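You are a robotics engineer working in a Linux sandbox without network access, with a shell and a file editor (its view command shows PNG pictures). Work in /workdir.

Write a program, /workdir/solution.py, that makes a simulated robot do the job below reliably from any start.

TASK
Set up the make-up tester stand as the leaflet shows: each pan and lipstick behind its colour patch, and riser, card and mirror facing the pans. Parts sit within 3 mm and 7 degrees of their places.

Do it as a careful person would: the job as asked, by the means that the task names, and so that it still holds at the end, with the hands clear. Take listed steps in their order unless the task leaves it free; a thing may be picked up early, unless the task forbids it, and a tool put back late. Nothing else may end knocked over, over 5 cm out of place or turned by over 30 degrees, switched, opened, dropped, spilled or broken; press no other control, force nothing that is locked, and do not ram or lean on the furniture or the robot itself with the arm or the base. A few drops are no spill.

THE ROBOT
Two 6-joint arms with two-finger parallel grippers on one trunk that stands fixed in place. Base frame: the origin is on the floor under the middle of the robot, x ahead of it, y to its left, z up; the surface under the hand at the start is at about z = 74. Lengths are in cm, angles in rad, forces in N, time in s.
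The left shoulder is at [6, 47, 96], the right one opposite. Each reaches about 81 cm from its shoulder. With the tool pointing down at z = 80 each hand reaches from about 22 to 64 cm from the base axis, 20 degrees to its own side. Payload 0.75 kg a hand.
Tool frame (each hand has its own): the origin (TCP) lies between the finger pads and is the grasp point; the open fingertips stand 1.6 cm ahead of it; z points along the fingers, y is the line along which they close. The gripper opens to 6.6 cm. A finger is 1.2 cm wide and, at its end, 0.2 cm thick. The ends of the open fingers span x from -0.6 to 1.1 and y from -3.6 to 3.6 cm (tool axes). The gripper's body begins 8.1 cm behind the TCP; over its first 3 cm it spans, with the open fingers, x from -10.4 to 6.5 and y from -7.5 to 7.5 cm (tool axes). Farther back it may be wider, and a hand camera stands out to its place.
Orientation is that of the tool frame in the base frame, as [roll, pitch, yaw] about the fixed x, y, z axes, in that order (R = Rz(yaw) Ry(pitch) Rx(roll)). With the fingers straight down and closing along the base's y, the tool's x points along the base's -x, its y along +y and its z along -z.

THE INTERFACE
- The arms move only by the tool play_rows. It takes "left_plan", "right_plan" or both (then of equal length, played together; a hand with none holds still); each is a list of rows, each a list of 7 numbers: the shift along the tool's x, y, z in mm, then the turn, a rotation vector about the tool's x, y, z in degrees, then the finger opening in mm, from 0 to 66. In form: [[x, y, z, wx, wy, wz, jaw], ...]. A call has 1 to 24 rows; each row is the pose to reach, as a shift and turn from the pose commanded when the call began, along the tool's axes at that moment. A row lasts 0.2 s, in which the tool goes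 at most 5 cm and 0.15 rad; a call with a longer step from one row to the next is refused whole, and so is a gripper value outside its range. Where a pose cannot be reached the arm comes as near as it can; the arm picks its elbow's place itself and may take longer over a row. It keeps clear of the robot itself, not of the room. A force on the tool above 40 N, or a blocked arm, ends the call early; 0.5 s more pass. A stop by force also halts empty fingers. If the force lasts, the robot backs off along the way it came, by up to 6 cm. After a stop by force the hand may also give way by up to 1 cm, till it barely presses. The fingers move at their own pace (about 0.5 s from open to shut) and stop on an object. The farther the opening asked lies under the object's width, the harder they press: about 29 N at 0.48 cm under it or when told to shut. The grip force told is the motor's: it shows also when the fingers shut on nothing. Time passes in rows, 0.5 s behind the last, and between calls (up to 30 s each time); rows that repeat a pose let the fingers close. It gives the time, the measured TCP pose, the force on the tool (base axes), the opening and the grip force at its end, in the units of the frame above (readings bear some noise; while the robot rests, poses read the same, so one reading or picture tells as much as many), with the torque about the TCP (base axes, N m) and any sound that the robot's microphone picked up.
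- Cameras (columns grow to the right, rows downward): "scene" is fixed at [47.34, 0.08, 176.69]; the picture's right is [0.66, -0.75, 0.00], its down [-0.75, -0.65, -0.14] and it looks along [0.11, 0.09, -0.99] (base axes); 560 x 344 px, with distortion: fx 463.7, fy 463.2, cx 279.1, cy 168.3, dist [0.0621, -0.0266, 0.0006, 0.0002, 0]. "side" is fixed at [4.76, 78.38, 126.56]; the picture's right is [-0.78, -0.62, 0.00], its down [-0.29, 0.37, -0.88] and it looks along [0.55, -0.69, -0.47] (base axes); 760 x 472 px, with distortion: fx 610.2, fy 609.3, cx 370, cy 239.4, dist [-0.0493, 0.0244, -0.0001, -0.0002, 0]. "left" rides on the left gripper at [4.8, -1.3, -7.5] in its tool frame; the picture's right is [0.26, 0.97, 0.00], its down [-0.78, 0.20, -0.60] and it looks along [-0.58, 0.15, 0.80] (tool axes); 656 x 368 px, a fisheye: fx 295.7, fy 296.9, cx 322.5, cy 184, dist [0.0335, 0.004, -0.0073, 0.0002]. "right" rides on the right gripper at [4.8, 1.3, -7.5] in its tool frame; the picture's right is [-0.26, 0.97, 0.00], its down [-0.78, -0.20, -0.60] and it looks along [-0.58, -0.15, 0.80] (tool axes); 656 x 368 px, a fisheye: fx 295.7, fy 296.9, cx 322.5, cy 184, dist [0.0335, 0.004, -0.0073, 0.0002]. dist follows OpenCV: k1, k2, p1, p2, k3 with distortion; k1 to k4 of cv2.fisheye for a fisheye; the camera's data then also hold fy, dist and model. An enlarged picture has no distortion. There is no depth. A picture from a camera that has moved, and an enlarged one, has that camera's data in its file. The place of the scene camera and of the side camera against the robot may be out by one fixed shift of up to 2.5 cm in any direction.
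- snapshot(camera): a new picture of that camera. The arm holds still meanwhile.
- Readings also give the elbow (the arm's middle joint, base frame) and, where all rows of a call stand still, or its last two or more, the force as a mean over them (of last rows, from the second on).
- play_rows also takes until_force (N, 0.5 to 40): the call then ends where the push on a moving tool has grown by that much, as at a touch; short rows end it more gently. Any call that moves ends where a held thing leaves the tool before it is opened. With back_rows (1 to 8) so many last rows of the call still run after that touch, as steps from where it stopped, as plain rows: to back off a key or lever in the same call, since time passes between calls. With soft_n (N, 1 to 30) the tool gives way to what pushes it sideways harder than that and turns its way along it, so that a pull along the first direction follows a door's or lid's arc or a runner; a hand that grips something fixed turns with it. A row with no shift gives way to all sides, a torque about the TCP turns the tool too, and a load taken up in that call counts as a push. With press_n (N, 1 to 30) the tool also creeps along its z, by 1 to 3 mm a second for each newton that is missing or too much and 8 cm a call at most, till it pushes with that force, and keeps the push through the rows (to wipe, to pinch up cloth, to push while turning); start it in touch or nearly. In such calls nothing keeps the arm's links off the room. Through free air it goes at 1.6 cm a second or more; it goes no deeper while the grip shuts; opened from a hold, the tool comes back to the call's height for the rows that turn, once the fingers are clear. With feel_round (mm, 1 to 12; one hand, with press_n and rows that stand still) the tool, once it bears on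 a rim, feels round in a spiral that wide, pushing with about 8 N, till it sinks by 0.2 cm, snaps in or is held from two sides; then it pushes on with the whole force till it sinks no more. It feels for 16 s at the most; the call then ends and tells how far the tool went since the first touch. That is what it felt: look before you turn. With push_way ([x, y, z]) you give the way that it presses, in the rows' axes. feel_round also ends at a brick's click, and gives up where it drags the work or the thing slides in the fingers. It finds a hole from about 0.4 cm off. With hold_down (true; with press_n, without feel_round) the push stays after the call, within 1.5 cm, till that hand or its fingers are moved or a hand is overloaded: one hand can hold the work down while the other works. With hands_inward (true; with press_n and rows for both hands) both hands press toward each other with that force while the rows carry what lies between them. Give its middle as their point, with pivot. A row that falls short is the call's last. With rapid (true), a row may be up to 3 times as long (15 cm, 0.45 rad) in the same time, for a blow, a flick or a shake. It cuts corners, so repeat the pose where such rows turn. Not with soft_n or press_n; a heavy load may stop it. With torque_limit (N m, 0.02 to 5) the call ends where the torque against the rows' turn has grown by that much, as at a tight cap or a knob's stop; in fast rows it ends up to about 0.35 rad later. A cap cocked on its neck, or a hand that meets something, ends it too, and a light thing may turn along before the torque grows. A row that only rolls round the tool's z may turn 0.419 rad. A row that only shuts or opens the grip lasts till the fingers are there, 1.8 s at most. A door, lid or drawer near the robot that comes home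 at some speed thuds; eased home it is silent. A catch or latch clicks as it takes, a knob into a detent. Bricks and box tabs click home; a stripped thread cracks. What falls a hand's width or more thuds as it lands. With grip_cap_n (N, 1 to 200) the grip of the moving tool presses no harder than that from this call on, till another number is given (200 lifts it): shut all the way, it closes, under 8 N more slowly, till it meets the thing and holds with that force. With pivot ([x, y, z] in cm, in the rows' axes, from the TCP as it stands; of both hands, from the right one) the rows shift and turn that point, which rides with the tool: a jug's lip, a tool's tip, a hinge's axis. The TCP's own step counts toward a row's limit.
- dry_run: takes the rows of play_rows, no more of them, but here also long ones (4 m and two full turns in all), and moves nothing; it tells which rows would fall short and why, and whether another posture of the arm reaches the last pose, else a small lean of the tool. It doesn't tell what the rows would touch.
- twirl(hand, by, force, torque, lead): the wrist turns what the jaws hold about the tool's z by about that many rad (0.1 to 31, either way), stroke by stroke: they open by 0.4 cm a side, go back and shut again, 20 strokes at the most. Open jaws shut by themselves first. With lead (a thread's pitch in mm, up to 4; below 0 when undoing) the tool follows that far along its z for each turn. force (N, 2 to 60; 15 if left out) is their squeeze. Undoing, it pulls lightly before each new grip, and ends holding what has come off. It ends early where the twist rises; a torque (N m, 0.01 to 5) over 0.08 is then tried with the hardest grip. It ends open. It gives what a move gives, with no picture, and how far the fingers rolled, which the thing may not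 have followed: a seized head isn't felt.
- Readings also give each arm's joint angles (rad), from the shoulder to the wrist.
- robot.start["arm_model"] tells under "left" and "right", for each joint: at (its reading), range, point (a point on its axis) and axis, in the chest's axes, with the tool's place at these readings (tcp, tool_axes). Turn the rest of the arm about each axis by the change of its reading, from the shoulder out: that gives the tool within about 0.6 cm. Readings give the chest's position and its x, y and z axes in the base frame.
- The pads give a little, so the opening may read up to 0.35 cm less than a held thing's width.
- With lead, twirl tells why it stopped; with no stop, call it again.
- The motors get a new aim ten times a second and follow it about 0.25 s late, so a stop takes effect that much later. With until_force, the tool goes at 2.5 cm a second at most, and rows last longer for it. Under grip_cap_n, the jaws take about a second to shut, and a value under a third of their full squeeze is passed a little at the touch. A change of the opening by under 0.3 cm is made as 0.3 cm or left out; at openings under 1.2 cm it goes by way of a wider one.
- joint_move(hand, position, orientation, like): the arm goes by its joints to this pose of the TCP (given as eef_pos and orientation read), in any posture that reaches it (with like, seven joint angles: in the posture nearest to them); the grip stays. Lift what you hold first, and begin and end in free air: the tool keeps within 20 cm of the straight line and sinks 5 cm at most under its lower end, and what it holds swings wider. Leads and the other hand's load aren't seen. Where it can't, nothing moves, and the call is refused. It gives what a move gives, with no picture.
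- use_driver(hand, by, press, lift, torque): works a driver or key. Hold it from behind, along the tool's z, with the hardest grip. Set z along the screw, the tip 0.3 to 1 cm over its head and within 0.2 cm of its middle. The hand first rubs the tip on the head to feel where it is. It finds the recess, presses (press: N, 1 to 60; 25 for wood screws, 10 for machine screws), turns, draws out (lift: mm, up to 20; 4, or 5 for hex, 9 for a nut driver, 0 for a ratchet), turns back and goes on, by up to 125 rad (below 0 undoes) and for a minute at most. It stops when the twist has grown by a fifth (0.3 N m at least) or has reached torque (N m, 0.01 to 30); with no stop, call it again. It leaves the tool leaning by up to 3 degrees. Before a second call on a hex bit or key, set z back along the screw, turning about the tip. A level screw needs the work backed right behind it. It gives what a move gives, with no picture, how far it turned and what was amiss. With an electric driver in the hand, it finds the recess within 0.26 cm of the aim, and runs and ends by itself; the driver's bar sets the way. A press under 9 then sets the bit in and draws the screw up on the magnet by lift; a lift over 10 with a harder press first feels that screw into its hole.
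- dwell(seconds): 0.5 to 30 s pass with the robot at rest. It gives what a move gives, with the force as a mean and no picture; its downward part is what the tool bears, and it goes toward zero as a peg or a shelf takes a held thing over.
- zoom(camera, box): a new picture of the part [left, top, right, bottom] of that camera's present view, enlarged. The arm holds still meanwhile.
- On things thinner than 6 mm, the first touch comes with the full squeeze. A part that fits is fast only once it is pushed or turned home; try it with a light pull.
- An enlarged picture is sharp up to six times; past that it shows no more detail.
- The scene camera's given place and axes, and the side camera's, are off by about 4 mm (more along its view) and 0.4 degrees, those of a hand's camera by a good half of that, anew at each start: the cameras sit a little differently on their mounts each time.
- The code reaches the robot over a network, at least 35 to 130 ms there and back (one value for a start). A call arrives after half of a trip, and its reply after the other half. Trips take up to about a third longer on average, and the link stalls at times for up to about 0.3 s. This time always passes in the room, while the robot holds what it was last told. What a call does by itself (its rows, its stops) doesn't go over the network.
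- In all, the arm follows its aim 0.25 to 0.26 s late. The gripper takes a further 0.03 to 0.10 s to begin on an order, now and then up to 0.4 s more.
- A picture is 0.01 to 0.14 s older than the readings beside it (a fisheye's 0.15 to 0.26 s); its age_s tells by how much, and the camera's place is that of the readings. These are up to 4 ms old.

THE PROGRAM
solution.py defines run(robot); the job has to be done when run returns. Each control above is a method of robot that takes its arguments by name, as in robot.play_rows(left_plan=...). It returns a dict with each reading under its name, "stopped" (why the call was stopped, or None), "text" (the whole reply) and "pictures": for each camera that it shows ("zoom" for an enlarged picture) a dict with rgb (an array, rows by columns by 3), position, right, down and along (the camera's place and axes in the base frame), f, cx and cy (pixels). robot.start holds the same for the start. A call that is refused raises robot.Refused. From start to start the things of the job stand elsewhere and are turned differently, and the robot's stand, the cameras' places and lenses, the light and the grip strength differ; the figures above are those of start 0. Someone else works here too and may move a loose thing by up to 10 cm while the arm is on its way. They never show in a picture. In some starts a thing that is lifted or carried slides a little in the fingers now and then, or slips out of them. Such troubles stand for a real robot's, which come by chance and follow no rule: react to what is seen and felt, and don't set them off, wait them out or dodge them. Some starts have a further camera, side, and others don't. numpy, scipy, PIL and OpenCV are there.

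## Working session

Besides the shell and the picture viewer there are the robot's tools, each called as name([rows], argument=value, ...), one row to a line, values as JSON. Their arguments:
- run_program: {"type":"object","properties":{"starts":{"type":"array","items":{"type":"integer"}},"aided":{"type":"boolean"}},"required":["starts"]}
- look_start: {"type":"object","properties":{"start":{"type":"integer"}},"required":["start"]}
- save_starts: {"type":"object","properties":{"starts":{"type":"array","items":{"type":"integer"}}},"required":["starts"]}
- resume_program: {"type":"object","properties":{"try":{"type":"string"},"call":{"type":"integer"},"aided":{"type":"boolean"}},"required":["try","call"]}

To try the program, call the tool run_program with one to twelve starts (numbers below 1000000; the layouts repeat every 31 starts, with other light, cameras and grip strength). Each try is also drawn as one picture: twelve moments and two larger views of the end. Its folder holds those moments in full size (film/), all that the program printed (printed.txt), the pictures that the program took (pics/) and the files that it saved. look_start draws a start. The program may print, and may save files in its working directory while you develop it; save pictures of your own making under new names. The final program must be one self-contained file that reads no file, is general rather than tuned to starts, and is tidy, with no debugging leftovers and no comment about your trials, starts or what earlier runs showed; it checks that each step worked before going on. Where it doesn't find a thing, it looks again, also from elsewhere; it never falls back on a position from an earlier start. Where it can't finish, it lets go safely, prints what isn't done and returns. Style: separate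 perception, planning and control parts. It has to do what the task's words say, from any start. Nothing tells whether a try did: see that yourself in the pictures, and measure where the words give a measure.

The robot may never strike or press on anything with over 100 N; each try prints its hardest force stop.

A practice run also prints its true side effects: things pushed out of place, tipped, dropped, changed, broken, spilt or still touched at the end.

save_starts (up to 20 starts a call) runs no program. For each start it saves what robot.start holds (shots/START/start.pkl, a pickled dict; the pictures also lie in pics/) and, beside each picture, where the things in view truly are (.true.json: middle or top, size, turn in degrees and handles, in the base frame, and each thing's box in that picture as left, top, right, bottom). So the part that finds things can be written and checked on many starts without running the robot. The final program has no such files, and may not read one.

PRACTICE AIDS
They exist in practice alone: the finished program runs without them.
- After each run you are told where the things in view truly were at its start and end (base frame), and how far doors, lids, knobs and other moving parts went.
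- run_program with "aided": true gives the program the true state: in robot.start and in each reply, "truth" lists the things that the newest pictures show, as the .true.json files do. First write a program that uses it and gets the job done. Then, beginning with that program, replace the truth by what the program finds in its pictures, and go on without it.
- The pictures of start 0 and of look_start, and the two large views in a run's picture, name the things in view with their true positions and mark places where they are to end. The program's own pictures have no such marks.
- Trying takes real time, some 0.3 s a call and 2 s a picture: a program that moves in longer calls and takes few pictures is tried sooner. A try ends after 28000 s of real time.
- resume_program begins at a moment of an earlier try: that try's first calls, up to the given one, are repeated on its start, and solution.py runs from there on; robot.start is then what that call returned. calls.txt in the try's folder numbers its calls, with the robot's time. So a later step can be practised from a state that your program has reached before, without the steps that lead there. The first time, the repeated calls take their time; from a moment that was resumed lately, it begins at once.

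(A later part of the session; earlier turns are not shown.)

```bash
cd /workdir && cat src/p30*.py
```

```text
# ---------------------------------------------------------------------------
# Perception: pictures, and fitting known shapes to their edges
# ---------------------------------------------------------------------------

NEAR, FAR = (14, 8, 4, 3), (24, 14, 8, 4, 3)  # how many pixels off an edge is sought, round by round
PALETTE = np.array([rgb for rgb, _, _ in COLOURS.values()], np.float32)
SHADES = np.array([shades for _, *shades in COLOURS.values()], np.float32)
GLOSSY = np.isin(list(COLOURS), [colour for _, row in PAN_ROWS for colour in row] + list(LIPSTICK_ROW))
CREASELESS = np.isin(list(COLOURS), ['black', 'brass'])
PALE = np.isin(list(COLOURS), ['white', 'shade'])
PALE_WORTH = 0.3  # the edges of pale things are faint and easily taken for one another


def colour_misfit(pixels, colour, glint=0.0):
    """How unlike each pixel is to any shade of the colour with this index, whitened by glint; about 1 at the limit."""
    rgb, shades = (1 - glint) * PALETTE[colour] + glint, np.maximum(SHADES[colour], 0.5 * bool(glint))
    shade = np.clip((pixels * rgb).sum(-1) / (rgb * rgb).sum(-1), shades[..., 0], shades[..., 1])
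    return length(pixels - shade[..., None] * rgb) / (0.025 + 0.07 * length(pixels))


def likeness(pixels, colour):
    return 1 / (1 + (colour_misfit(pixels, colour) / 1.3) ** 4)


def balance(rgb):
    """The gains that give the table its known colour or, if too little of it shows, make white things white."""
    pixels = cv2.blur(rgb.astype(np.float32), (5, 5))[::3, ::3].reshape(-1, 3)
    red, green, blue = pixels.T
    table = (green > 1.22 * red) & (blue > 1.17 * red) & (green > 35) & (np.abs(green - blue) < 0.16 * green)
    if table.mean() < 0.04:
        return 1 / np.maximum(np.median(pixels[pixels.min(1) >= np.percentile(pixels.min(1), 70)], axis=0), 1)
    lit = pixels[table & (green >= np.percentile(green[table], 30))]
    return PALETTE[COLOUR_INDEX['table']] / np.median(lit, axis=0)


def camera_pose(picture):
    axes = np.column_stack([picture['right'], picture['down'], picture['along']])
    return rigid(Rotation.from_matrix(axes).as_matrix(), picture['position'])


def box_around(picture, points):
    """The part of a camera's plain picture that holds the points, which are given in the camera's axes."""
    slant = np.arctan2(length(points[:, :2]), points[:, 2])
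    radius = slant if picture.get('model') == 'fisheye' else np.tan(slant)
    pixels = unit(points[:, :2]) * radius[:, None] * picture['f'] + (picture['cx'], picture['cy'])
    size = np.array(picture['rgb'].shape[1::-1])
    return [*np.clip(pixels.min(0), 0, size - 40).astype(int).tolist(), *np.clip(pixels.max(0), 40, size).astype(int).tolist()]


class View:
    """An enlarged picture, free of distortion; pose leads from the camera's axes to the world's."""

    def __init__(self, picture):
        self.pose = camera_pose(picture)
        self.focal, self.centre = picture['f'], np.array([picture['cx'], picture['cy']])
        self.size = np.array(picture['rgb'].shape[1::-1])
        self.image = cv2.GaussianBlur((picture['rgb'] * balance(picture['rgb'])).astype(np.float32), (0, 0), 1.0)
        self.maps, self.mapped = np.zeros((len(COLOURS), *(self.size[::-1] + 1) // 2 + 2), np.float32), set()

    def lens(self, points):
        """Pixels of points given in the camera's axes."""
        return points[..., :2] / np.maximum(points[..., 2:], 1e-3) * self.focal + self.centre

    def pixels(self, points):
        return self.lens(carry(inverse(self.pose), points))

    def shows(self, pixels, margin=3):
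        return ((pixels >= margin) & (pixels < self.size - margin)).all(-1)

    def resolves(self, points, size):
        """Whether a thing of this radius at each of the points is near enough to be told from others."""
        return self.focal / length(points - self.pose[:3, 3]) > (5.4 if size < 10 else 2)

    def sample(self, pixels):
        """The colours at an array of pixels."""
        flat = pixels.reshape(-1, 2).astype(np.float32)
        padded = np.resize(flat, (len(flat) // 1024 + 1, 1024, 2)) if len(flat) else np.zeros((1, 1, 2), np.float32)
        values = cv2.remap(self.image, padded, None, cv2.INTER_LINEAR, borderMode=cv2.BORDER_REPLICATE)
        return values.reshape(-1, 3)[:len(flat)].reshape(*pixels.shape[:-1], 3)

    def has(self, points, colour):
        """How well the picture has the colour with this index at each of the points, from 0 to 1."""
        for one in set(np.flatnonzero(np.bincount(np.ravel(colour) % len(COLOURS)))) - self.mapped:
            self.maps[one, 1:-1, 1:-1] = likeness(self.image[::2, ::2], one)
            self.mapped.add(one)
        cells = np.clip(self.pixels(points) / 2 + 1.5, 0, np.array(self.maps.shape[:0:-1]) - 1).astype(int)
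        return self.maps[colour, cells[..., 1], cells[..., 0]]


def cast(origin, rays, bodies):
    """Depth and colour of what each ray meets among bodies, which lists (shape, pose)."""
    depth, colour = np.full(len(rays), np.inf), np.full(len(rays), -1)
    for shape, pose in bodies:
        hit, its_colour = shape.first_hit(carry(inverse(pose), origin), rays @ pose[:3, :3])
        nearer = hit < depth
        depth[nearer], colour[nearer] = hit[nearer], its_colour[nearer]
    return depth, colour


@dataclass
class Outline:
    """The points of a shape's edges that a view should show, in the shape's own axes."""
    points: np.ndarray
    outward: np.ndarray
    ways: np.ndarray
    inner: np.ndarray
    outer: np.ndarray


def visible_outline(view, shape, pose, others):
    """The shape's silhouette, the borders of its marks, and the creases between its lit tops and its darker sides."""
    eye = carry(inverse(pose), view.pose[:3, 3])
    sight = unit(shape.edge_points - eye)
    first, second = (sight * shape.first).sum(1), (sight * shape.second).sum(1)
    printed, rise = shape.outer >= 0, (shape.first - shape.second) @ pose[2, :3]
    crease = ~printed & (np.maximum(first, second) < -0.2) & (np.abs(rise) > 0.8) & ~CREASELESS[shape.inner]
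    away = np.where(crease[:, None], np.sign(rise)[:, None] * (shape.second - shape.first),
                    shape.second + ~printed[:, None] * shape.first)
    chosen = np.where(printed, first < -0.15, crease | (first * second < 0))
    chosen &= view.shows(view.pixels(carry(pose, shape.edge_points)))
    chosen &= np.abs((sight * shape.edge_ways).sum(1)) < 0.95
    points, ways, sight = shape.edge_points[chosen], shape.edge_ways[chosen], sight[chosen]
    outward = unit(np.cross(ways, sight))
    outward *= np.sign((outward * away[chosen]).sum(1))[:, None]
    reach = length(points - eye)
    rays = [unit(sight + side * outward * 1.5 / view.focal) @ pose[:3, :3].T for side in (0, 1, -1)]
    depth, colour = cast(view.pose[:3, 3], np.vstack(rays), [(shape, pose), *others])
    depth, colour = depth.reshape(3, -1), colour.reshape(3, -1)
    inner, outer = np.where(colour[2] < 0, shape.inner[chosen], colour[2]), colour[1]
    keep = (depth[0] > reach - 0.06) & (depth[1:] > reach * (1 - 10 / view.focal) - 0.3).all(0)
    keep &= crease[chosen] | (inner != outer)
    return Outline(points[keep], outward[keep], ways[keep], inner[keep], outer[keep])


def find_edges(view, outline, pose, search):
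    """Looks across the outline for the step from its inner to its outer colour.

    Gives the pixels found, the normals there and a weight from 0 to 1 for each.
    """
    start, ahead, beside = (view.pixels(carry(pose, outline.points + 0.01 * step))
                            for step in (0, outline.ways, outline.outward))
    way = unit(ahead - start)
    normal = way[:, ::-1] * (1, -1)
    normal *= np.sign((normal * (beside - start)).sum(1))[:, None]
    steps = np.arange(-search - 4, search + 5)
    line = start[:, None] + steps[:, None] * normal[:, None]
    profile = np.mean([view.sample(line + side * way[:, None]) for side in (-1.5, 0, 1.5)], axis=0)
    inside = (profile[:, :-8] + profile[:, 1:-7] + profile[:, 2:-6]) / 3
    outside = (profile[:, 8:] + profile[:, 7:-1] + profile[:, 6:-2]) / 3
    step = outside - inside
    slope = ((profile[:, 5:-3] - profile[:, 3:-5]) * unit(step)).sum(-1)
    inner, outer = outline.inner[:, None], outline.outer[:, None]
    fits_inner, fits_outer = colour_misfit(inside, inner), colour_misfit(outside, outer)
    glinting = 0.6 + np.minimum(colour_misfit(inside, inner, 0.45), colour_misfit(inside, inner, 0.85))
    fits_inner = np.where(GLOSSY[inner] & ~PALE[outer], np.minimum(fits_inner, glinting), fits_inner)
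    contrast = length(step) / (0.1 + 0.1 * length(inside + outside))
    sameness = np.where(inner == outer, 15 * (length(outside) / (length(inside) + 0.01) - 0.82),
                        3 * (fits_inner - colour_misfit(outside, inner)) + 1.5)
    score = (np.minimum(contrast, 1) / (1 + (fits_inner / 1.6) ** 4) / (1 + np.exp(np.clip(sameness, -30, 30)))
             * np.where(outer >= 0, 0.35 + 0.65 / (1 + (fits_outer / 1.6) ** 4), 0.6))
    peak = np.zeros_like(slope, bool)
    peak[:, 1:-1] = (slope[:, 1:-1] >= slope[:, :-2]) & (slope[:, 1:-1] > slope[:, 2:])
    score *= peak * view.shows(line[:, 4:-4])
    best = np.argmax(score * np.exp(-0.5 * (steps[4:-4] / search) ** 2), axis=1).clip(1, 2 * search - 1)
    rows = np.arange(len(best))
    before, at, after = (slope[rows, best + side] for side in (-1, 0, 1))
    fraction = np.clip(0.5 * (before - after) / np.minimum(before - 2 * at + after, -1e-6), -0.5, 0.5)
    return start + (steps[4:-4][best] + fraction)[:, None] * normal, normal, score[rows, best]


def filling(view, shape, pose, others):
    """The share of a shape that the view should show, and how well the picture has its colours there."""
    points, eye = carry(pose, shape.fillers), view.pose[:3, 3]
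    rays = unit(points - eye)
    depth, colour = cast(eye, rays, [(shape, pose)])
    seen = view.shows(view.pixels(points)) & (cast(eye, rays, others)[0] > depth)
    plain = seen & (colour != COLOUR_INDEX['glass'])
    return seen.mean(), view.has(points[plain], colour[plain]).sum() / max(plain.sum(), 1)


def print_match(view, shape, pose, others):
    """How much more the shape's marks look like print than like their ground, from -1 to 1; 0 if none shows."""
    eye, votes = view.pose[:3, 3], []
    for mark in shape.marks:
        points = carry(pose, 0.5 * mark.points + 0.5 * mark.points.mean(0))
        rays = unit(points - eye)
        seen = (rays @ pose[:3, :3] @ mark.normal < -0.25) & (cast(eye, rays, others)[0] > length(points - eye))
        votes += list(seen * (view.has(points, COLOUR_INDEX[mark.colour]) - view.has(points, COLOUR_INDEX[mark.ground])))
    return np.mean(votes)


def spread(x=0.0, y=0.0, z=0.0, rx=0.0, ry=0.0, rz=0.0):
    """How far a pose may be off: columns of shifts (cm) and turns (given in degrees)."""
    sizes = np.r_[x, y, z, np.radians([rx, ry, rz])]
    return np.diag(sizes)[:, sizes > 0]


def moved_spread(columns, frame):
    """A spread given in the axes of frame, in the axes in which frame itself is given."""
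    (x, y, z), turn = frame[:3, 3], frame[:3, :3] @ columns[3:]
    return np.vstack([frame[:3, :3] @ columns[:3] + np.array([(0, -z, y), (z, 0, -x), (-y, x, 0)]) @ turn, turn])


def level_spread(pose, shift, turn):
    """The spread, in its own axes, of a thing at pose that may slide and turn on the table."""
    return moved_spread(spread(shift, shift, rz=turn), rigid(pose[:3, :3].T))


@dataclass(eq=False)
class Fit:
    """A shape's pose, free within spread (its own axes) on the fit that carries it, and how well the pictures bear it out.

    Of the seen points of its outline, share lie on a matching edge. Of its body, shown should be in
    the pictures; fill tells how well the colour matches there.
    """
    shape: Shape
    pose: np.ndarray
    spread: np.ndarray = field(default_factory=spread)
    carrier: 'Fit' = None
    seen: int = 0
    share: float = 0.0
    shown: float = 0.0
    fill: float = 0.0

    @property
    def in_view(self):
        return self.shown > 0.55 or self.shown > 0.3 and self.seen > 250

    @property
    def convincing(self):
        return self.seen >= 40 and self.share > 0.56 and self.fill > 0.55

    @property
    def gone(self):
        return self.seen >= 40 and self.share < 0.3 and self.share + self.fill < 0.5

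    @property
    def good(self):
        return self.seen >= 20 and self.fill > 0.25 and self.share > min(0.45, 0.68 - 0.45 * self.fill)


def pooled(fits):
    """The first of the fits, judged by how well the pictures bear out all of them."""
    seen, share, shown, fill, area = np.array([(fit.seen, fit.share, fit.shown, fit.fill, fit.shape.areas.sum()) for fit in fits]).T
    return replace(fits[0], seen=seen.sum(), share=np.average(share, weights=seen + 1e-6),
                   shown=np.average(shown, weights=area), fill=np.average(fill, weights=shown * area + 1e-6))


def fit_shapes(views, fits, others=(), riders=(), camera_spread=None, searches=(10, 6, 3, 3)):
    """Moves the shapes, and the first view's camera within camera_spread (its own axes), onto the pictures' edges.

    others are bodies that stand in the world, riders are bodies given in that camera's axes.
    Gives how far the camera went along the columns of camera_spread, and the covariance of that.
    """
    def around(fit):
        return [*others, *((shape, views[0].pose @ pose) for shape, pose in riders),
                *((other.shape, other.pose) for other in fits if other is not fit)]

    def ground(fit):
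        return fit.carrier.pose if fit.carrier else np.eye(4)

    camera_spread = spread() if camera_spread is None else camera_spread
    bounds = np.cumsum([camera_spread.shape[1], *(fit.spread.shape[1] for fit in fits)])
    camera_slot, slots = slice(bounds[0]), {fit: slice(*pair) for fit, *pair in zip(fits, bounds, bounds[1:])}
    camera, origins, state = views[0].pose, [inverse(ground(fit)) @ fit.pose for fit in fits], np.zeros(bounds[-1])
    for search in searches:
        found = []
        for view, fit in itertools.product(views, fits):
            outline = visible_outline(view, fit.shape, fit.pose, around(fit))
            found.append((view, fit, outline, *find_edges(view, outline, fit.pose, search)))
        for tolerance in np.geomspace(0.8 * search, max(0.3 * search, 0.8), 4):
            information, pull, matches = np.eye(len(state)), -state, {fit: [] for fit in fits}
            for view, fit, outline, pixels, normal, weight in found:
                seen = carry(inverse(view.pose) @ fit.pose, outline.points)
                miss = ((pixels - view.lens(seen)) * normal).sum(1)
                slope = np.column_stack([normal, -(normal * seen[:, :2]).sum(1) / seen[:, 2]]) * view.focal / seen[:, 2:]
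                slope, jacobian, link = np.hstack([slope, np.cross(seen, slope)]), np.zeros((len(seen), len(state))), fit
                if view is views[0]:
                    jacobian[:, camera_slot] = -slope @ camera_spread
                while link:
                    jacobian[:, slots[link]] = slope @ moved_spread(link.spread, inverse(view.pose) @ link.pose)
                    link = link.carrier
                telling = np.where(PALE[outline.inner], PALE_WORTH, 1)
                trust = weight * telling ** (2 * (search > 6)) / (1 + (miss / tolerance) ** 2) ** 2 / (1.2 * tolerance) ** 2
                information += jacobian.T @ (trust[:, None] * jacobian)
                pull += jacobian.T @ (trust * miss)
                matches[fit].extend(zip(telling * (weight > 0.2) * (np.abs(miss) < 1.6), telling))
            state += np.linalg.solve(information, pull)
            views[0].pose = camera @ twist(camera_spread @ state[camera_slot])
            for fit, origin in zip(fits, origins):
                fit.pose = ground(fit) @ origin @ twist(fit.spread @ state[slots[fit]])
    for fit, matched in matches.items():
        shown, fill = np.transpose([filling(view, fit.shape, fit.pose, around(fit)) for view in views])
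        fit.seen, fit.share = len(matched), np.divide(*np.sum([(0, 1e-6), *matched], axis=0))
        fit.shown, fit.fill = shown.max(), np.average(fill, weights=shown + 1e-6)
    return state[camera_slot], np.linalg.inv(information)[camera_slot, camera_slot]
```

```bash
cd /workdir && cat src/p35*.py src/p38*.py
```

```text
WORK_AREA = np.array([(x, y, z) for x in (24, 84) for y in (-36, 60) for z in (TABLE_Z, TABLE_Z + 8)])


def ring_round(footprint, count=32):
    """Points on the table a little way round a footprint, and the outward direction at each."""
    rim = ConvexHull(np.vstack([footprint + step for step in circle(0.7, 8)]))
    rim = rim.points[np.r_[rim.vertices, rim.vertices[0]]]
    along = np.r_[0, np.cumsum(length(np.diff(rim, axis=0)))]
    ring = np.column_stack([np.interp(np.linspace(0, along[-1], count + 1), along, column) for column in (*rim.T, 0 * along)])
    return (ring[1:] + ring[:-1]) / 2, np.cross(unit(np.diff(ring, axis=0)), (0, 0, 1))


def promise(view, shape, pose, ring, others):
    """How well the picture has a shape's colours, and table at the points ring, where nothing hides them."""
    (shown, fill), eye = filling(view, shape, pose, others), view.pose[:3, 3]
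    free = view.shows(view.pixels(ring)) & (cast(eye, unit(ring - eye), [(shape, pose), *others])[0] > length(ring - eye))
    return (shown > 0.25) * fill * (view.has(ring[free], COLOUR_INDEX['table']).sum() + 0.7) / (free.sum() + 1)


def guesses(view, shape, rest, yaws, others):
    """The poses on the table, in the attitude rest, at which the picture best shows the shape's colours with table around."""
    rest = shifted(*-carry(rest, shape.solids[0].points.mean(0))[:2]) @ rest
    footprint, fillers, eye = carry(rest, shape.solids[0].points), carry(rest, shape.fillers[:40]), view.pose[:3, 3]
    size, (ring, outward) = length(footprint[:, :2]).max(), ring_round(footprint[:, :2])
    frames = [turned('z', yaw) for yaw in yaws]
    sides = np.column_stack([circle(0.7, 8), np.full(8, 0.7)])
    colours = np.array([cast(80 * side, unit(fillers - 80 * side), [(shape, rest)])[1] for side in sides])
    commonest = np.array([[np.bincount(row).argmax()] for row in colours])

    step = 0.5 if size < 3 else 1.0
    grid = np.mgrid[WORK_AREA[0, 0]:WORK_AREA[-1, 0]:step, WORK_AREA[0, 1]:WORK_AREA[-1, 1]:step].reshape(2, -1).T
    places = np.column_stack([grid, np.full(len(grid), TABLE_Z)])
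    places = places[view.resolves(places, size)]
    chief = np.flatnonzero(np.bincount(colours.ravel()) > 0.1 * colours.size)
    likely = np.zeros(len(places), bool)
    for height in np.percentile(fillers[:, 2], (40,) if size < 3 else (15, 50, 90)):
        points = places + (0, 0, height)
        coloured = np.flatnonzero(np.max([view.has(points, colour) for colour in chief], axis=0) > 0.4)
        likely[coloured] |= cast(eye, unit(points[coloured] - eye), others)[0] > length(points[coloured] - eye)
    places, scores, poses = places[likely], [], []
    edges = np.random.default_rng(0).choice(np.flatnonzero(shape.outer < 0), 100)
    first, second = (normals[edges] @ rest[:3, :3].T for normals in (shape.first, shape.second))
    halo = carry(rest, shape.edge_points[edges]) + 0.5 * (first + second)
    for frame in frames:
        toward = unit(eye - places) @ frame[:3, :3]
        side = np.argmax(toward @ sides.T, axis=1)
        facing, rim = toward @ outward.T > -0.1, (toward @ first.T) * (toward @ second.T) < 0
        bare = view.has(places[:, None] + carry(frame, ring), COLOUR_INDEX['table'])
        spill = view.has(places[:, None] + carry(frame, halo), commonest[side])
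        scores.append(view.has(places[:, None] + carry(frame, fillers), colours[side]).mean(1) ** 2
                      * (0.3 + (bare * facing).sum(1) / facing.sum(1)) * (1 - (spill * rim).sum(1) / (rim.sum(1) + 1)) ** 2)
    scores = np.array(scores)
    while len(poses) < 8 + size ** 2 and scores.max(initial=0) > 0.04:
        turn, place = np.unravel_index(np.argmax(scores), scores.shape)
        frame = shifted(*places[place]) @ frames[turn]
        poses.append((scores[turn, place] * promise(view, shape, frame @ rest, carry(frame, ring), others) ** 2, frame @ rest))
        alike = np.abs(wrapped(yaws - yaws[turn])) < (95 if size < 3 else 25)
        scores[np.ix_(alike, length(places - places[place]) < 1.2 + 0.08 * size)] = 0
    poses.sort(key=lambda entry: -entry[0])
    return [pose for score, pose in poses[:int(5 + size ** 2 / 20)] if score > 0.0005]


def stands_free(view, fit, others):
    """Whether the picture shows the bare table round the foot of a fitted shape."""
    outline = visible_outline(view, fit.shape, fit.pose, others)
    points = carry(fit.pose, outline.points + 0.6 * outline.outward)
    low = (points[:, 2] < TABLE_Z + 3.2) & (outline.outer == COLOUR_INDEX['table'])
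    return view.has(points[low], COLOUR_INDEX['table']).sum() > 0.6 * low.sum()


def merit(fit):
    return fit.fill * (fit.share - 0.35) * fit.seen ** 0.3


def search(view, scene, thing, riders=(), camera_spread=None):
    """The best fit of a thing, with all that sits in it, anywhere on the table that the view shows; or None.

    With camera_spread the view's pose is refined along with it.
    """
    def tried(pose):
        fit, view.pose = Fit(shape, pose, level_spread(pose, 1.5, 15)), start
        fit_shapes([view], [fit], [TABLE, *bodies], riders, camera_spread, searches)
        return fit, view.pose

    def refined(fit, camera):
        """Once more from there, with play for all that sits in the thing."""
        view.pose, fits = camera, {thing: Fit(thing.shape, fit.pose, fit.spread)}
        for one in scene.load(thing):
            fits[one] = Fit(one.shape, fits[one.parent].pose @ one.offset, one.spread, fits[one.parent])
        fit_shapes([view], list(fits.values()), [TABLE, *bodies], riders, camera_spread, searches[-4:])
        whole = not any(one.gone for one in fits.values())
        return replace(pooled(list(fits.values())), shape=shape) if whole else fit, view.pose

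    def by_merit(entries):
        return sorted(entries, key=lambda entry: -merit(entry[0]))

    shape, bodies, start = scene.assembly(thing), scene.bodies([thing, *scene.load(thing)]), view.pose
    hiding, searches = [*bodies, *((rider, start @ pose) for rider, pose in riders)], (12, 7, 4, 3) if shape.radius < 5 else FAR
    found = [] if thing.pose is None else [refined(*tried(thing.pose))]
    if not (found and found[0][0].share > 0.7):
        found = by_merit([*found, *(tried(pose) for rest in thing.rests for pose in guesses(view, shape, *rest, hiding))])
    if found and shape.radius > 7 and 0.3 < found[0][0].share < 0.8:
        found = by_merit([*found, *(tried(found[0][0].pose @ shifted(x=slide * shape.radius))
                                    for slide in (-0.45, -0.3, -0.15, 0.15, 0.3, 0.45))])
    if shape.radius > 5:
        found[:2] = [refined(*entry) if entry[0].share > 0.25 else entry for entry in found[:2]]
    for fit, view.pose in by_merit(found):
        if fit.convincing and fit.in_view and (thing is scene.base or stands_free(view, fit, [TABLE, *hiding])
                                               and all(gap_between(shape, fit.pose, *body) > -0.4 for body in bodies)):
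            return fit
    view.pose = start
    return None


def search_seats(view, scene, thing, riders):
    """Notes a lost thing if the view shows it at one of its seats."""
    for seat in thing.seats:
        if thing.strayed and seat.host.pose is not None:
            fit = Fit(thing.shape, seat.pose, spread(0.3, 0.3, 0.3, 3, 3, 3))
            fit_shapes([view], [fit], [TABLE, *scene.bodies([thing])], riders, searches=NEAR)
            if fit.convincing and fit.in_view:
                thing.put(fit.pose, seat.host)


def search_all(view, scene, riders=()):
    """Notes every missing thing that the view shows: the larger first, and among equals the most convincing."""
    for thing in scene.missing:
        search_seats(view, scene, thing, riders)
    for size in sorted({round(thing.shape.radius) for thing in scene.missing}, reverse=True):
        fits = {thing: fit for thing in scene.missing
                if round(thing.shape.radius) == size and (fit := search(view, scene, thing, riders))}
        for thing in sorted(fits, key=lambda thing: -merit(fits[thing])):
            clashes = any(gap_between(thing.shape, fits[thing].pose, *body) < -0.4 for body in scene.bodies())
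            fit = search(view, scene, thing, riders) if clashes else fits[thing]
            if fit:
                scene.settle(thing, fit.pose)


def mount_from_fingers(picture, told_tool, opening):
    """The pose of a hand's camera in the axes of its fingers, from their outline in its picture."""
    view = View(picture)
    view.pose = inverse(told_tool) @ view.pose
    fit_shapes([view], [Fit(finger_shape(opening), np.eye(4))], camera_spread=spread(0.2, 0.2, 0.3, 0.2, 0.2, 0.2),
               searches=(16, 10, 6, 3, 3))
    return view.pose


def riders_of(arm):
    """The arm's hand and load in the axes of its camera."""
    to_camera = inverse(arm.pose @ arm.mount)
    return [(shape, to_camera @ pose) for shape, pose in arm.bodies()]


def camera_play(arm):
    return moved_spread(arm.calibration.spread(), inverse(arm.mount))


def in_sight(view, thing):
    points = carry(inverse(view.pose) @ thing.pose, thing.shape.fillers)
    return (view.shows(view.lens(points)) & (points[:, 2] > 1)).any()


def anchor(view, arm, scene):
    """Finds the base in the arm's view and calibrates the arm on it; if the arm is calibrated, the base may have been moved."""
    base = scene.base
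    fit = search(view, scene, base, riders_of(arm), camera_play(arm))
    if fit is None:
        return False
    if base.pose is None or arm.anchored and length(six_of(inverse(base.pose) @ fit.pose) * (1, 1, 1, 20, 20, 20)) > 3.5:
        scene.settle(base, fit.pose)
    elif arm.anchored:
        arm.calibration.distrust()
    elif abs(wrapped(yaw_of(fit.pose) - yaw_of(base.pose))) > 90:
        base.put(base.pose @ turned('z', 180))
    arm.anchored = True
    arm.calibration.learn_pose(base.pose @ inverse(fit.pose) @ view.pose @ inverse(arm.mount))
    view.pose = arm.pose @ arm.mount
    return True


def bears_on_base(fits, scene):
    return scene.base in fits and fits[scene.base].seen > 150


def locked(fits, scene):
    """Whether the base, with all that sits in it, shows where the fits have it."""
    return scene.base in fits and pooled([fit for thing, fit in fits.items() if thing.root is scene.base]).share > 0.48


def align(view, arm, scene, others=(), searches=NEAR):
    """Brings the arm's calibration and all standing things in its view up to date; gives the fit of each."""
    fits = {}
    for thing in scene.standing():
        if any(in_sight(view, one) for one in (thing, *scene.load(thing))):
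            fits[thing] = Fit(thing.shape, thing.expected, thing.spread, fits.get(thing.parent))
    steps, covariance = fit_shapes([view], list(fits.values()), [TABLE, *others], riders_of(arm), camera_play(arm), searches)
    found = view.pose
    if any(fit.good for fit in fits.values()) and (not bears_on_base(fits, scene) or locked(fits, scene)):
        arm.calibration.learn(steps, covariance, found @ inverse(arm.mount))
    view.pose = arm.pose @ arm.mount
    for thing, fit in fits.items():
        if thing is not scene.base and any(fits[one].good for one in (thing, *scene.load(thing)) if one in fits):
            thing.put(thing.parent.pose @ inverse(fit.carrier.pose) @ fit.pose if thing.parent
                      else levelled(view.pose @ inverse(found) @ fit.pose, fit.pose), thing.parent)
            thing.doubt = min(thing.doubt, 0.3)
    for thing, fit in fits.items():
        if thing.parent is None and thing is not scene.base and fit.in_view and view.resolves(fit.pose[:3, 3], thing.shape.radius):
            whole = pooled([fits[one] for one in (thing, *scene.load(thing)) if one in fits])
            thing.confirmed |= fit.convincing or whole.convincing
            if fit.gone and not whole.good or not thing.confirmed:
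                thing.lose()
    return fits


def check_fronts(view, scene, things, others):
    """Gathers evidence on which way the things face that look alike from both sides but for their print."""
    for thing in things:
        if thing.shape.marks and thing in scene.standing() and not thing.done:
            around = [*scene.bodies([thing]), *others]
            thing.front_evidence += (print_match(view, thing.shape, thing.pose, around)
                                     - print_match(view, thing.shape, thing.pose @ turned('z', 180), around))
            if thing.front_evidence < -0.2:
                thing.offset, thing.front_evidence = thing.offset @ turned('z', 180), -thing.front_evidence


def fit_part(views, part, play, others):
    """Finds a part that may be off by play, given in its own axes, in views whose poses are known.

    Where it does not show there, it is sought farther off.
    """
    fits, searches = [], (22, 12, 6, 3, 3) if part.shape.radius < 8 else (40, 22, 12, 6, 3, 3)
    for step in (np.zeros(6), *(sign * 3.5 * column for column in play.T for sign in (1, -1))):
        fits.append(Fit(part.shape, part.pose @ twist(step), play))
        fit_shapes(views, fits[-1:], [TABLE, *others], searches=searches)
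        if fits[-1].share > max(0.42, 0.85 - 0.5 * fits[-1].fill):
            break
    fit = max(fits, key=lambda one: merit(one) + 0.1 * (one is fits[0]))
    if fit.good:
        part.put(fit.pose, part.parent)
    return fit


def check_seat(views, scene, part, others):
    """Judges from these views whether a part that was let go at its place sits there; if not, it counts as not done."""
    if not (part.done and views):
        return
    part.doubt, others = 0.1, [*scene.bodies([part]), *others]
    seated = Fit(part.shape, part.expected, part.spread)
    fit_shapes(views, [seated], [TABLE, *others], searches=(6, 4, 3))
    part.put(seated.pose, part.parent)
    free = fit_part(views, part, spread(0.15, 0.15, 0.2, 3, 3, 3 * (part.period > 45)), others)
    miss = inverse(part.seated.pose) @ free.pose
    print('   left', part.name, miss[:3, 3].round(2), np.degrees(vector_of(miss)).round(1), f'{free.share:.2f} {free.fill:.2f} / {seated.share:.2f} {seated.fill:.2f}')
    astray = length(miss[:2, 3]) > 0.45 or miss[2, 3] > 0.35 or length(vector_of(miss)) > math.radians(9)
    if free.gone and seated.gone and seated.in_view:
        part.lose()
    elif astray and free.convincing and (free.share > seated.share + 0.15 or seated.share > 0.75):
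        part.seated = None
    elif astray:
        part.put(seated.pose, part.parent)


def play_in_fingers(part):
    """How far a held part may have slid since it was last seen, in its own axes."""
    return moved_spread(spread(0.2, 0.04, 0.2, 0.7, 3, 0.7), inverse(part.offset) @ shifted(*FINGERTIP))
```

```bash
cd /workdir && cat src/p70*.py
```

```text
# ---------------------------------------------------------------------------
# The job
# ---------------------------------------------------------------------------

# Places on the table to look at, each with the slant of the look.
LOOKOUTS = [(51, 36, 35), (48, -8, 36), (58, -14, 40), (40, 14, 40), (56, -22, 42), (42, 36, 35), (40, -6, 35),
            (60, 38, 35), (62, -4, 30), (50, -18, 20), (48, 44, 20), (52, 2, 20), (36, 28, 20), (64, -22, 25)]
ABOVE_MOUTH, ENTERED = 0.35, 0.29


class Job:
    def __init__(self, robot):
        self.robot, self.scene = robot, Scene()
        self.arms = [Arm(robot, name) for name in ('left', 'right')]

    def other(self, arm):
        return self.arms[arm is self.arms[0]]

    def obstacles(self, arm):
        return Obstacles(room_bodies(self.scene) + self.other(arm).bodies())

    def travel(self, arm, tool):
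        goal = np.clip(arm.calibration.solve(tool), *arm.chain.limits.T)
        arm.sweep(route(arm, goal, self.obstacles(arm)))

    def park(self, arm, facing=None):
        """Takes the arm aside, to where its camera can watch the base, or the face of a card at the pose facing."""
        tool = None if facing is None else fronting(arm, facing, self.obstacles(arm))
        if tool is None:
            tool = watching(arm, (31, -40 * arm.chain.side, 108), self.scene.base.place + (0, 0, 4))
        if length(six_of(inverse(arm.pose) @ tool) * (1, 1, 1, 40, 40, 40)) > 4:
            self.travel(arm, tool)
        if facing is not None and arm.jaw < WIDEST:
            arm.set_jaw(WIDEST)

    def take_in(self, view, arm, searches):
        """Brings all that is known up to date with a view; gives the fit of each thing that was expected in it."""
        fits = align(view, arm, self.scene, self.other(arm).bodies(), searches)
        search_all(view, self.scene, riders_of(arm))
        return fits

    def look(self, arm, points=None, searches=NEAR):
        view = arm.view(points)
        return view, self.take_in(view, arm, searches)

    def look_at(self, arm, place, slant):
        """Goes to see a place on the table from some way off."""
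        self.park(self.other(arm))
        self.travel(arm, viewing(arm, (*place[:2], TABLE_Z), 36, slant))
        view, fits = self.look(arm, searches=FAR)
        check_fronts(view, self.scene, [part for part in self.scene.parts if part not in fits or fits[part].good],
                     [*arm.bodies(), *self.other(arm).bodies()])
        return fits

    def look_on_base(self, arm, points=None):
        """A view that is calibrated on the base, as a list; it is empty if the base does not show."""
        known = self.scene.base.pose
        for again in (True, False):
            view, fits = self.look(arm, points, NEAR if points is None else (40, *FAR))
            if locked(fits, self.scene):
                return [view]
            if again and not anchor(view if points is None else arm.view(), arm, self.scene):
                arm.calibration.distrust()
            if self.scene.base.pose is not known:
                raise Trouble('the base has been moved')
        return []

    def look_twice(self, arm, part):
        """Views of a part on or over the base: from the hand that is at it and, enlarged, from the other one."""
        around = np.array(list(itertools.product((-7, 7), (-7, 7), (-3, 12 if part is self.scene.card else 7)))) + part.place
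        return self.look_on_base(arm) + self.look_on_base(self.other(arm), around)

    def look_at_load(self, arm, seat=None):
        """Finds the part in the arm's fingers; over the base, with the other hand's camera too."""
        part, over_base = arm.load, seat and seat.host and seat.host.root is self.scene.base
        views = self.look_twice(arm, part) if over_base else [self.look(arm)[0]]
        if not views:
            self.park(arm)
            self.find_base(self.other(arm))
            raise Trouble('the base did not show')
        return fit_part(views, part, play_in_fingers(part), [*self.scene.bodies(), *arm.bodies(loaded=False)])

    def survey(self):
        """Finds the base, calibrates both arms on it and finds all other things."""
        scene = self.scene
        for arm in self.arms:
            arm.sweep([arm.chain.solve(shifted(20, -58 * arm.chain.side, 102) @ turned('y', 180))])
        plain = self.robot.start['pictures']['scene']
        box = box_around(plain, carry(inverse(camera_pose(plain)), np.clip(WORK_AREA, (36, -10, 0), (74, 44, 200))))
        view = View(self.robot.zoom(camera='scene', box=box)['pictures']['zoom'])
        play = moved_spread(spread(z=1.5, rx=0.3, ry=0.3), inverse(view.pose) @ shifted(*WORK_AREA.mean(0)))
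        for thing in (scene.base, scene.leaflet):
            if fit := search(view, scene, thing, camera_spread=play if thing is scene.base else None):
                scene.settle(thing, fit.pose)
        for arm in self.arms:
            self.find_base(arm)
        self.find_missing()

    def find_base(self, arm):
        """Goes to see the whole base, from several places if need be, and calibrates the arm on it."""
        base = self.scene.base
        for slant in (22, 10, 35) if arm.name == 'left' else (48, 55, 42):
            self.travel(arm, viewing(arm, (52, 15, TABLE_Z) if base.pose is None else base.place, 34, slant))
            view = arm.view()
            if anchor(view, arm, self.scene):
                self.take_in(view, arm, NEAR)
                self.park(arm)
                return
        raise Trouble('the base was not found')

    def find_missing(self):
        """Looks at one place of the table after the other till all things are found, first where some were lost."""
        scene = self.scene
        near = [(*thing.place[:2], slant) for slant in (35, 20) for thing in scene.missing if thing.place is not None]
        for x, y, slant in near + LOOKOUTS:
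            if all(thing.sought for thing in scene.missing):
                return
            self.look_at(self.arms[int(y < 5)], (x, y), slant)
        for thing in scene.missing:
            thing.sought = True
            for part in scene.load(thing):
                part.lose()

    def find_front(self, part):
        """Looks at a part with a print from several places till it is clear which way it faces."""
        arms = sorted(self.arms, key=lambda arm: length(part.place - arm.chain.shoulder))
        for slant, arm in zip((42, 42, 30, 52), arms * 2):
            if part.shape.marks and part.pose is not None and part.front_evidence < 0.3:
                self.look_at(arm, part.place, slant)

    def locate(self, arm, part, doubt):
        """Looks at a part that the arm is about to take."""
        holder = part.parent if part.parent in self.arms else None
        loose = part if part.root is self.scene.base else part.root
        loose.doubt = max(loose.doubt, doubt)
        view, fits = self.look(arm)
        if holder:
            others = [*self.scene.bodies(), *arm.bodies(), *holder.bodies(loaded=False)]
            fits[part] = fit_part([view], part, spread(doubt, doubt, doubt, 1.5, 1.5, 1.5), others)
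        if part not in fits or not fits[part].good or part.pose is None:
            if holder is None and part.pose is not None:
                loose.lose()
                search_all(view, self.scene, riders_of(arm))
            raise Trouble(f'the {part.name} is not where it was')

    def take(self, arm, part, grasp):
        """Goes to the part and shuts the fingers on it."""
        part.failed.add((arm, grasp))
        arm.jaw = min(grasp.opening + 1, WIDEST)
        for _ in range(3):
            self.travel(arm, part.pose @ grasp.entry @ shifted(z=-STANDOFF))
            self.locate(arm, part, 0.6)
            if length((inverse(arm.pose) @ part.pose @ grasp.entry)[:2, 3]) < 0.7:
                break
        try:
            arm.jaw = grasp.opening
            arm.home_in(part.pose @ grasp.entry @ shifted(z=-1.3 - 1.2 * bool(grasp.lean)), 0.3, 2)
            self.locate(arm, part, 0.3)
            arm.home_in(part.pose @ grasp.entry, 0.13, trust=0.8)
            pose = part.pose @ grasp.tipping
            if grasp.lean:
                arm.straight(pose @ grasp.pose, 0.6, 0.8)
            arm.set_jaw(0)
            if abs(arm.width + 0.07 - grasp.width) > 0.12 + 0.1 * grasp.width:
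                raise Trouble(f'the fingers missed the {part.name}')
        except Trouble:
            arm.let_go(grasp.opening)
            raise
        part.failed.remove((arm, grasp))
        part.put(centred(pose, arm.pose, grasp), arm)
        arm.load, arm.grasp = part, grasp

    def pick(self, part, stop):
        self.park(self.other(stop.arm))
        part.offset = stop.seat.offset
        self.take(stop.arm, part, stop.grasp)
        stop.arm.straight(Seat(None, part.pose, stop.seat.depth).raised(stop.seat.depth + HOVER) @ inverse(part.offset))

    def hand_over(self, part, meeting):
        giver, taker = meeting.give.arm, meeting.take.arm
        self.park(taker)
        self.travel(giver, meeting.pose @ inverse(part.offset))
        if part is self.scene.card:
            self.park(taker, part.pose)
            self.locate(taker, part, 0.8)
        else:
            self.look_at_load(giver)
        part.offset = part.offset @ meeting.turn
        self.take(taker, part, meeting.take.grasp)
        giver.let_go(giver.grasp.width + 2, STANDOFF + 2)
        self.park(giver)

    def line_up(self, arm, part, seat):
        """Brings the held part just over the seat, in steps from above so that the joints keep their way."""
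        for _ in range(3):
            for height in (1.1, 0.7, ABOVE_MOUTH)[not seat.depth:]:
                arm.straight(seat.raised(seat.depth + height) @ inverse(part.offset))
            if not seat.depth:
                return
            self.look_at_load(arm, seat)
            miss = inverse(seat.pose) @ part.pose
            print('   miss', miss[:3, 3].round(2), np.degrees(vector_of(miss)).round(1))
            if length(miss[:2, 3]) < 0.16 and length(vector_of(miss)) < 0.035:
                return
            arm.straight(seat.raised(seat.depth + 1.5) @ inverse(part.offset))

    def press(self, arm, part, seat, poses):
        """Leads the held part through these poses; gives how far it then is beside the seat and above it."""
        arm.glide([pose @ inverse(part.offset) for pose in poses], 0.3, trust=0)
        miss = (inverse(seat.pose) @ part.pose)[:3, 3]
        print('   sunk', (inverse(seat.pose) @ poses[-1])[:3, 3].round(2), miss.round(2))
        return miss[:2], miss[2]

    def enter(self, arm, part, seat, via):
        """Lowers the part by way of via into the seat's mouth; where it bears on the rim, slides it about with a light touch."""
        aside, entered = np.zeros(2), seat.raised(max(seat.depth - 0.55, -0.12))
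        place, height = self.press(arm, part, seat, [*via, entered])
        toward = unit(carry(inverse(seat.pose), arm.chain.shoulder)[:2])
        for wanted in ([0.05 * toward, *(circle(0.2, 5) @ [toward, toward[::-1] * (-1, 1)])] if seat.depth else ()):
            if height < seat.depth - ENTERED:
                break
            aside = aside + wanted - place
            aside = wanted + (aside - wanted) / max(length(aside - wanted) / 0.3, 1)
            place, height = self.press(arm, part, seat, [entered @ shifted(*aside)])
        return place, height

    def insert(self, part, stop):
        """Lines the held part up with its seat and lowers it there. Tells whether it went in."""
        arm, seat = stop.arm, stop.seat
        mouth, via = corner_first(stop) if part is self.scene.card else (seat, [])
        self.line_up(arm, part, mouth)
        place, height = self.enter(arm, part, mouth, [mouth.raised(seat.depth + 0.1)])
        if via and height < seat.depth - ENTERED:
            place, height = self.enter(arm, part, seat, [pose @ shifted(y=0.6 * place[1]) for pose in via])
        if seat.depth > 0.6 and height < seat.depth - ENTERED:
            place, height = self.press(arm, part, seat, [seat.raised(-0.15) @ shifted(*0.6 * place)])
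        return height < min(max(0.25, 0.45 * seat.depth), 0.5) and (not part.stand or self.is_in(arm, part, seat))

    def set_down(self, part, stop):
        """Brings the held part to the seat and lets go of it there."""
        arm, seat = stop.arm, stop.seat
        self.travel(arm, seat.raised(seat.depth + HOVER) @ inverse(part.offset))
        if part is self.scene.card:
            self.park(self.other(arm), seat.pose)
        self.look_at_load(arm, seat)
        slide = part.offset @ stop.grasp.pose
        if length(vector_of(slide)) > 0.15 or length(carry(slide, FINGERTIP) - FINGERTIP) > 0.6:
            raise Trouble(f'the {part.name} has slid in the fingers')
        try:
            for _ in range(4):
                if self.insert(part, stop):
                    break
                arm.straight(shifted(z=seat.depth + 1.5 - (part.pose - seat.pose)[2, 3]) @ arm.pose)
                self.look_at_load(arm, seat)
            else:
                part.failed.add((arm, arm.grasp))
                raise Trouble(f'the {part.name} did not go in')
        except Trouble:
            if arm.load and part.pose[2, 3] < seat.pose[2, 3] + seat.depth + HOVER:
                arm.straight(shifted(z=seat.depth + HOVER) @ arm.pose)
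            raise
        upright = min(part.turns, key=lambda turn: length(vector_of(inverse(part.home.pose @ turn) @ seat.pose)))
        part.seated = part.home.turned(upright) if seat.host is part.home.host else None
        part.put(seat.pose, seat.host)
        arm.let_go(stop.opening)
        if part.done:
            check_seat(self.look_twice(arm, part), self.scene, part, [*arm.bodies(), *self.other(arm).bodies()])

    def is_in(self, arm, part, seat):
        """Looks whether the held part is in its hole."""
        self.look_at_load(arm, seat)
        miss = inverse(seat.pose) @ part.pose
        print('   seen', miss[:3, 3].round(2), np.degrees(vector_of(miss)).round(1))
        return miss[2, 3] < 0.5 * seat.depth and lean_of(miss) < 5

    def inspect(self):
        """Looks at the whole stand with both hands and checks every part on it."""
        base, views = self.scene.base, []
        for arm, slant in zip(self.arms, (25, 48)):
            self.park(self.other(arm))
            self.travel(arm, viewing(arm, base.place, 32, slant))
            views += self.look_on_base(arm, carry(base.pose, base.shape.points + (0, 0, 3)))
            self.park(arm)
        for part in self.scene.parts:
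            check_seat(views, self.scene, part, [])

    def shed(self, arm):
        """Puts the arm's load back into its stand or, failing that, down on the table."""
        part = arm.load
        with contextlib.suppress(Trouble):
            if stop := return_leg(self.scene, arm):
                self.set_down(part, stop)
        if arm.load is None:
            return
        tool = shedding(self.scene, arm)
        if tool is not None:
            self.travel(arm, shifted(z=HOVER) @ tool)
            arm.straight(tool, trust=0)
        part.lose()
        arm.let_go(arm.grasp.width + RELEASE_ROOM)

    def advance(self, part):
        """Takes a part to its place, or a stage nearer to it."""
        self.find_missing()
        if part.parent not in self.arms and part.pose is not None:
            self.find_front(part)
        if part.pose is None or part.home.host.pose is None:
            raise Trouble(f'the {part.name} or its place was not found')
        cost, steps = plan(self.scene, part, self.arms)
        if steps is None:
            if part.parent in self.arms and not part.failed:
                self.shed(part.parent)
            part.failed.clear()
            raise Trouble(f'no way was found for the {part.name}')
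        print(part.name, 'cost', round(cost, 2), [(s.arm.name, round(180 - lean_of(s.grasp.pose)), s.grasp.lean) for s in steps[:2]], len(steps), steps[1].seat.slant)
        if isinstance(steps[0], Stop):
            self.pick(part, steps[0])
        for meeting in steps[2:]:
            self.hand_over(part, meeting)
        self.set_down(part, steps[1])

    def install(self, part):
        """Tries several times to get a part to its place; the hands are empty afterwards."""
        part.root.sought = False
        for _ in range(10):
            if part.done or part.home.host in self.scene.parts and not part.home.host.done:
                break
            try:
                self.advance(part)
            except Trouble as trouble:
                print(f'Trouble: {trouble}.')
        if part.parent in self.arms:
            self.shed(part.parent)


def centred(pose, tool, grasp):
    """Where a part at pose comes to lie when the fingers shut on it: their faces bring its own in line."""
    held = inverse(tool) @ pose
    meant = inverse(grasp.pose)
    point = carry(grasp.pose, FINGERTIP)
    error = vector_of(held[:3, :3] @ meant[:3, :3].T) * (0, 1, 0)
    rotation = rotation_of(error) @ meant[:3, :3]
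    return tool @ rigid(rotation, carry(held, point) * (1, 0, 1) - rotation @ point)


def run(robot):
    job = Job(robot)
    try:
        job.survey()
        for _ in range(2):
            for part in job.scene.parts:
                job.install(part)
            job.inspect()
            if all(part.done for part in job.scene.parts):
                break
    except (Trouble, robot.Refused) as trouble:
        print(f'Stopped: {trouble}.')
    undone = [part.name for part in job.scene.parts if not part.done]
    print(f"Not in place: {', '.join(undone)}." if undone else 'All parts are in place.')
```

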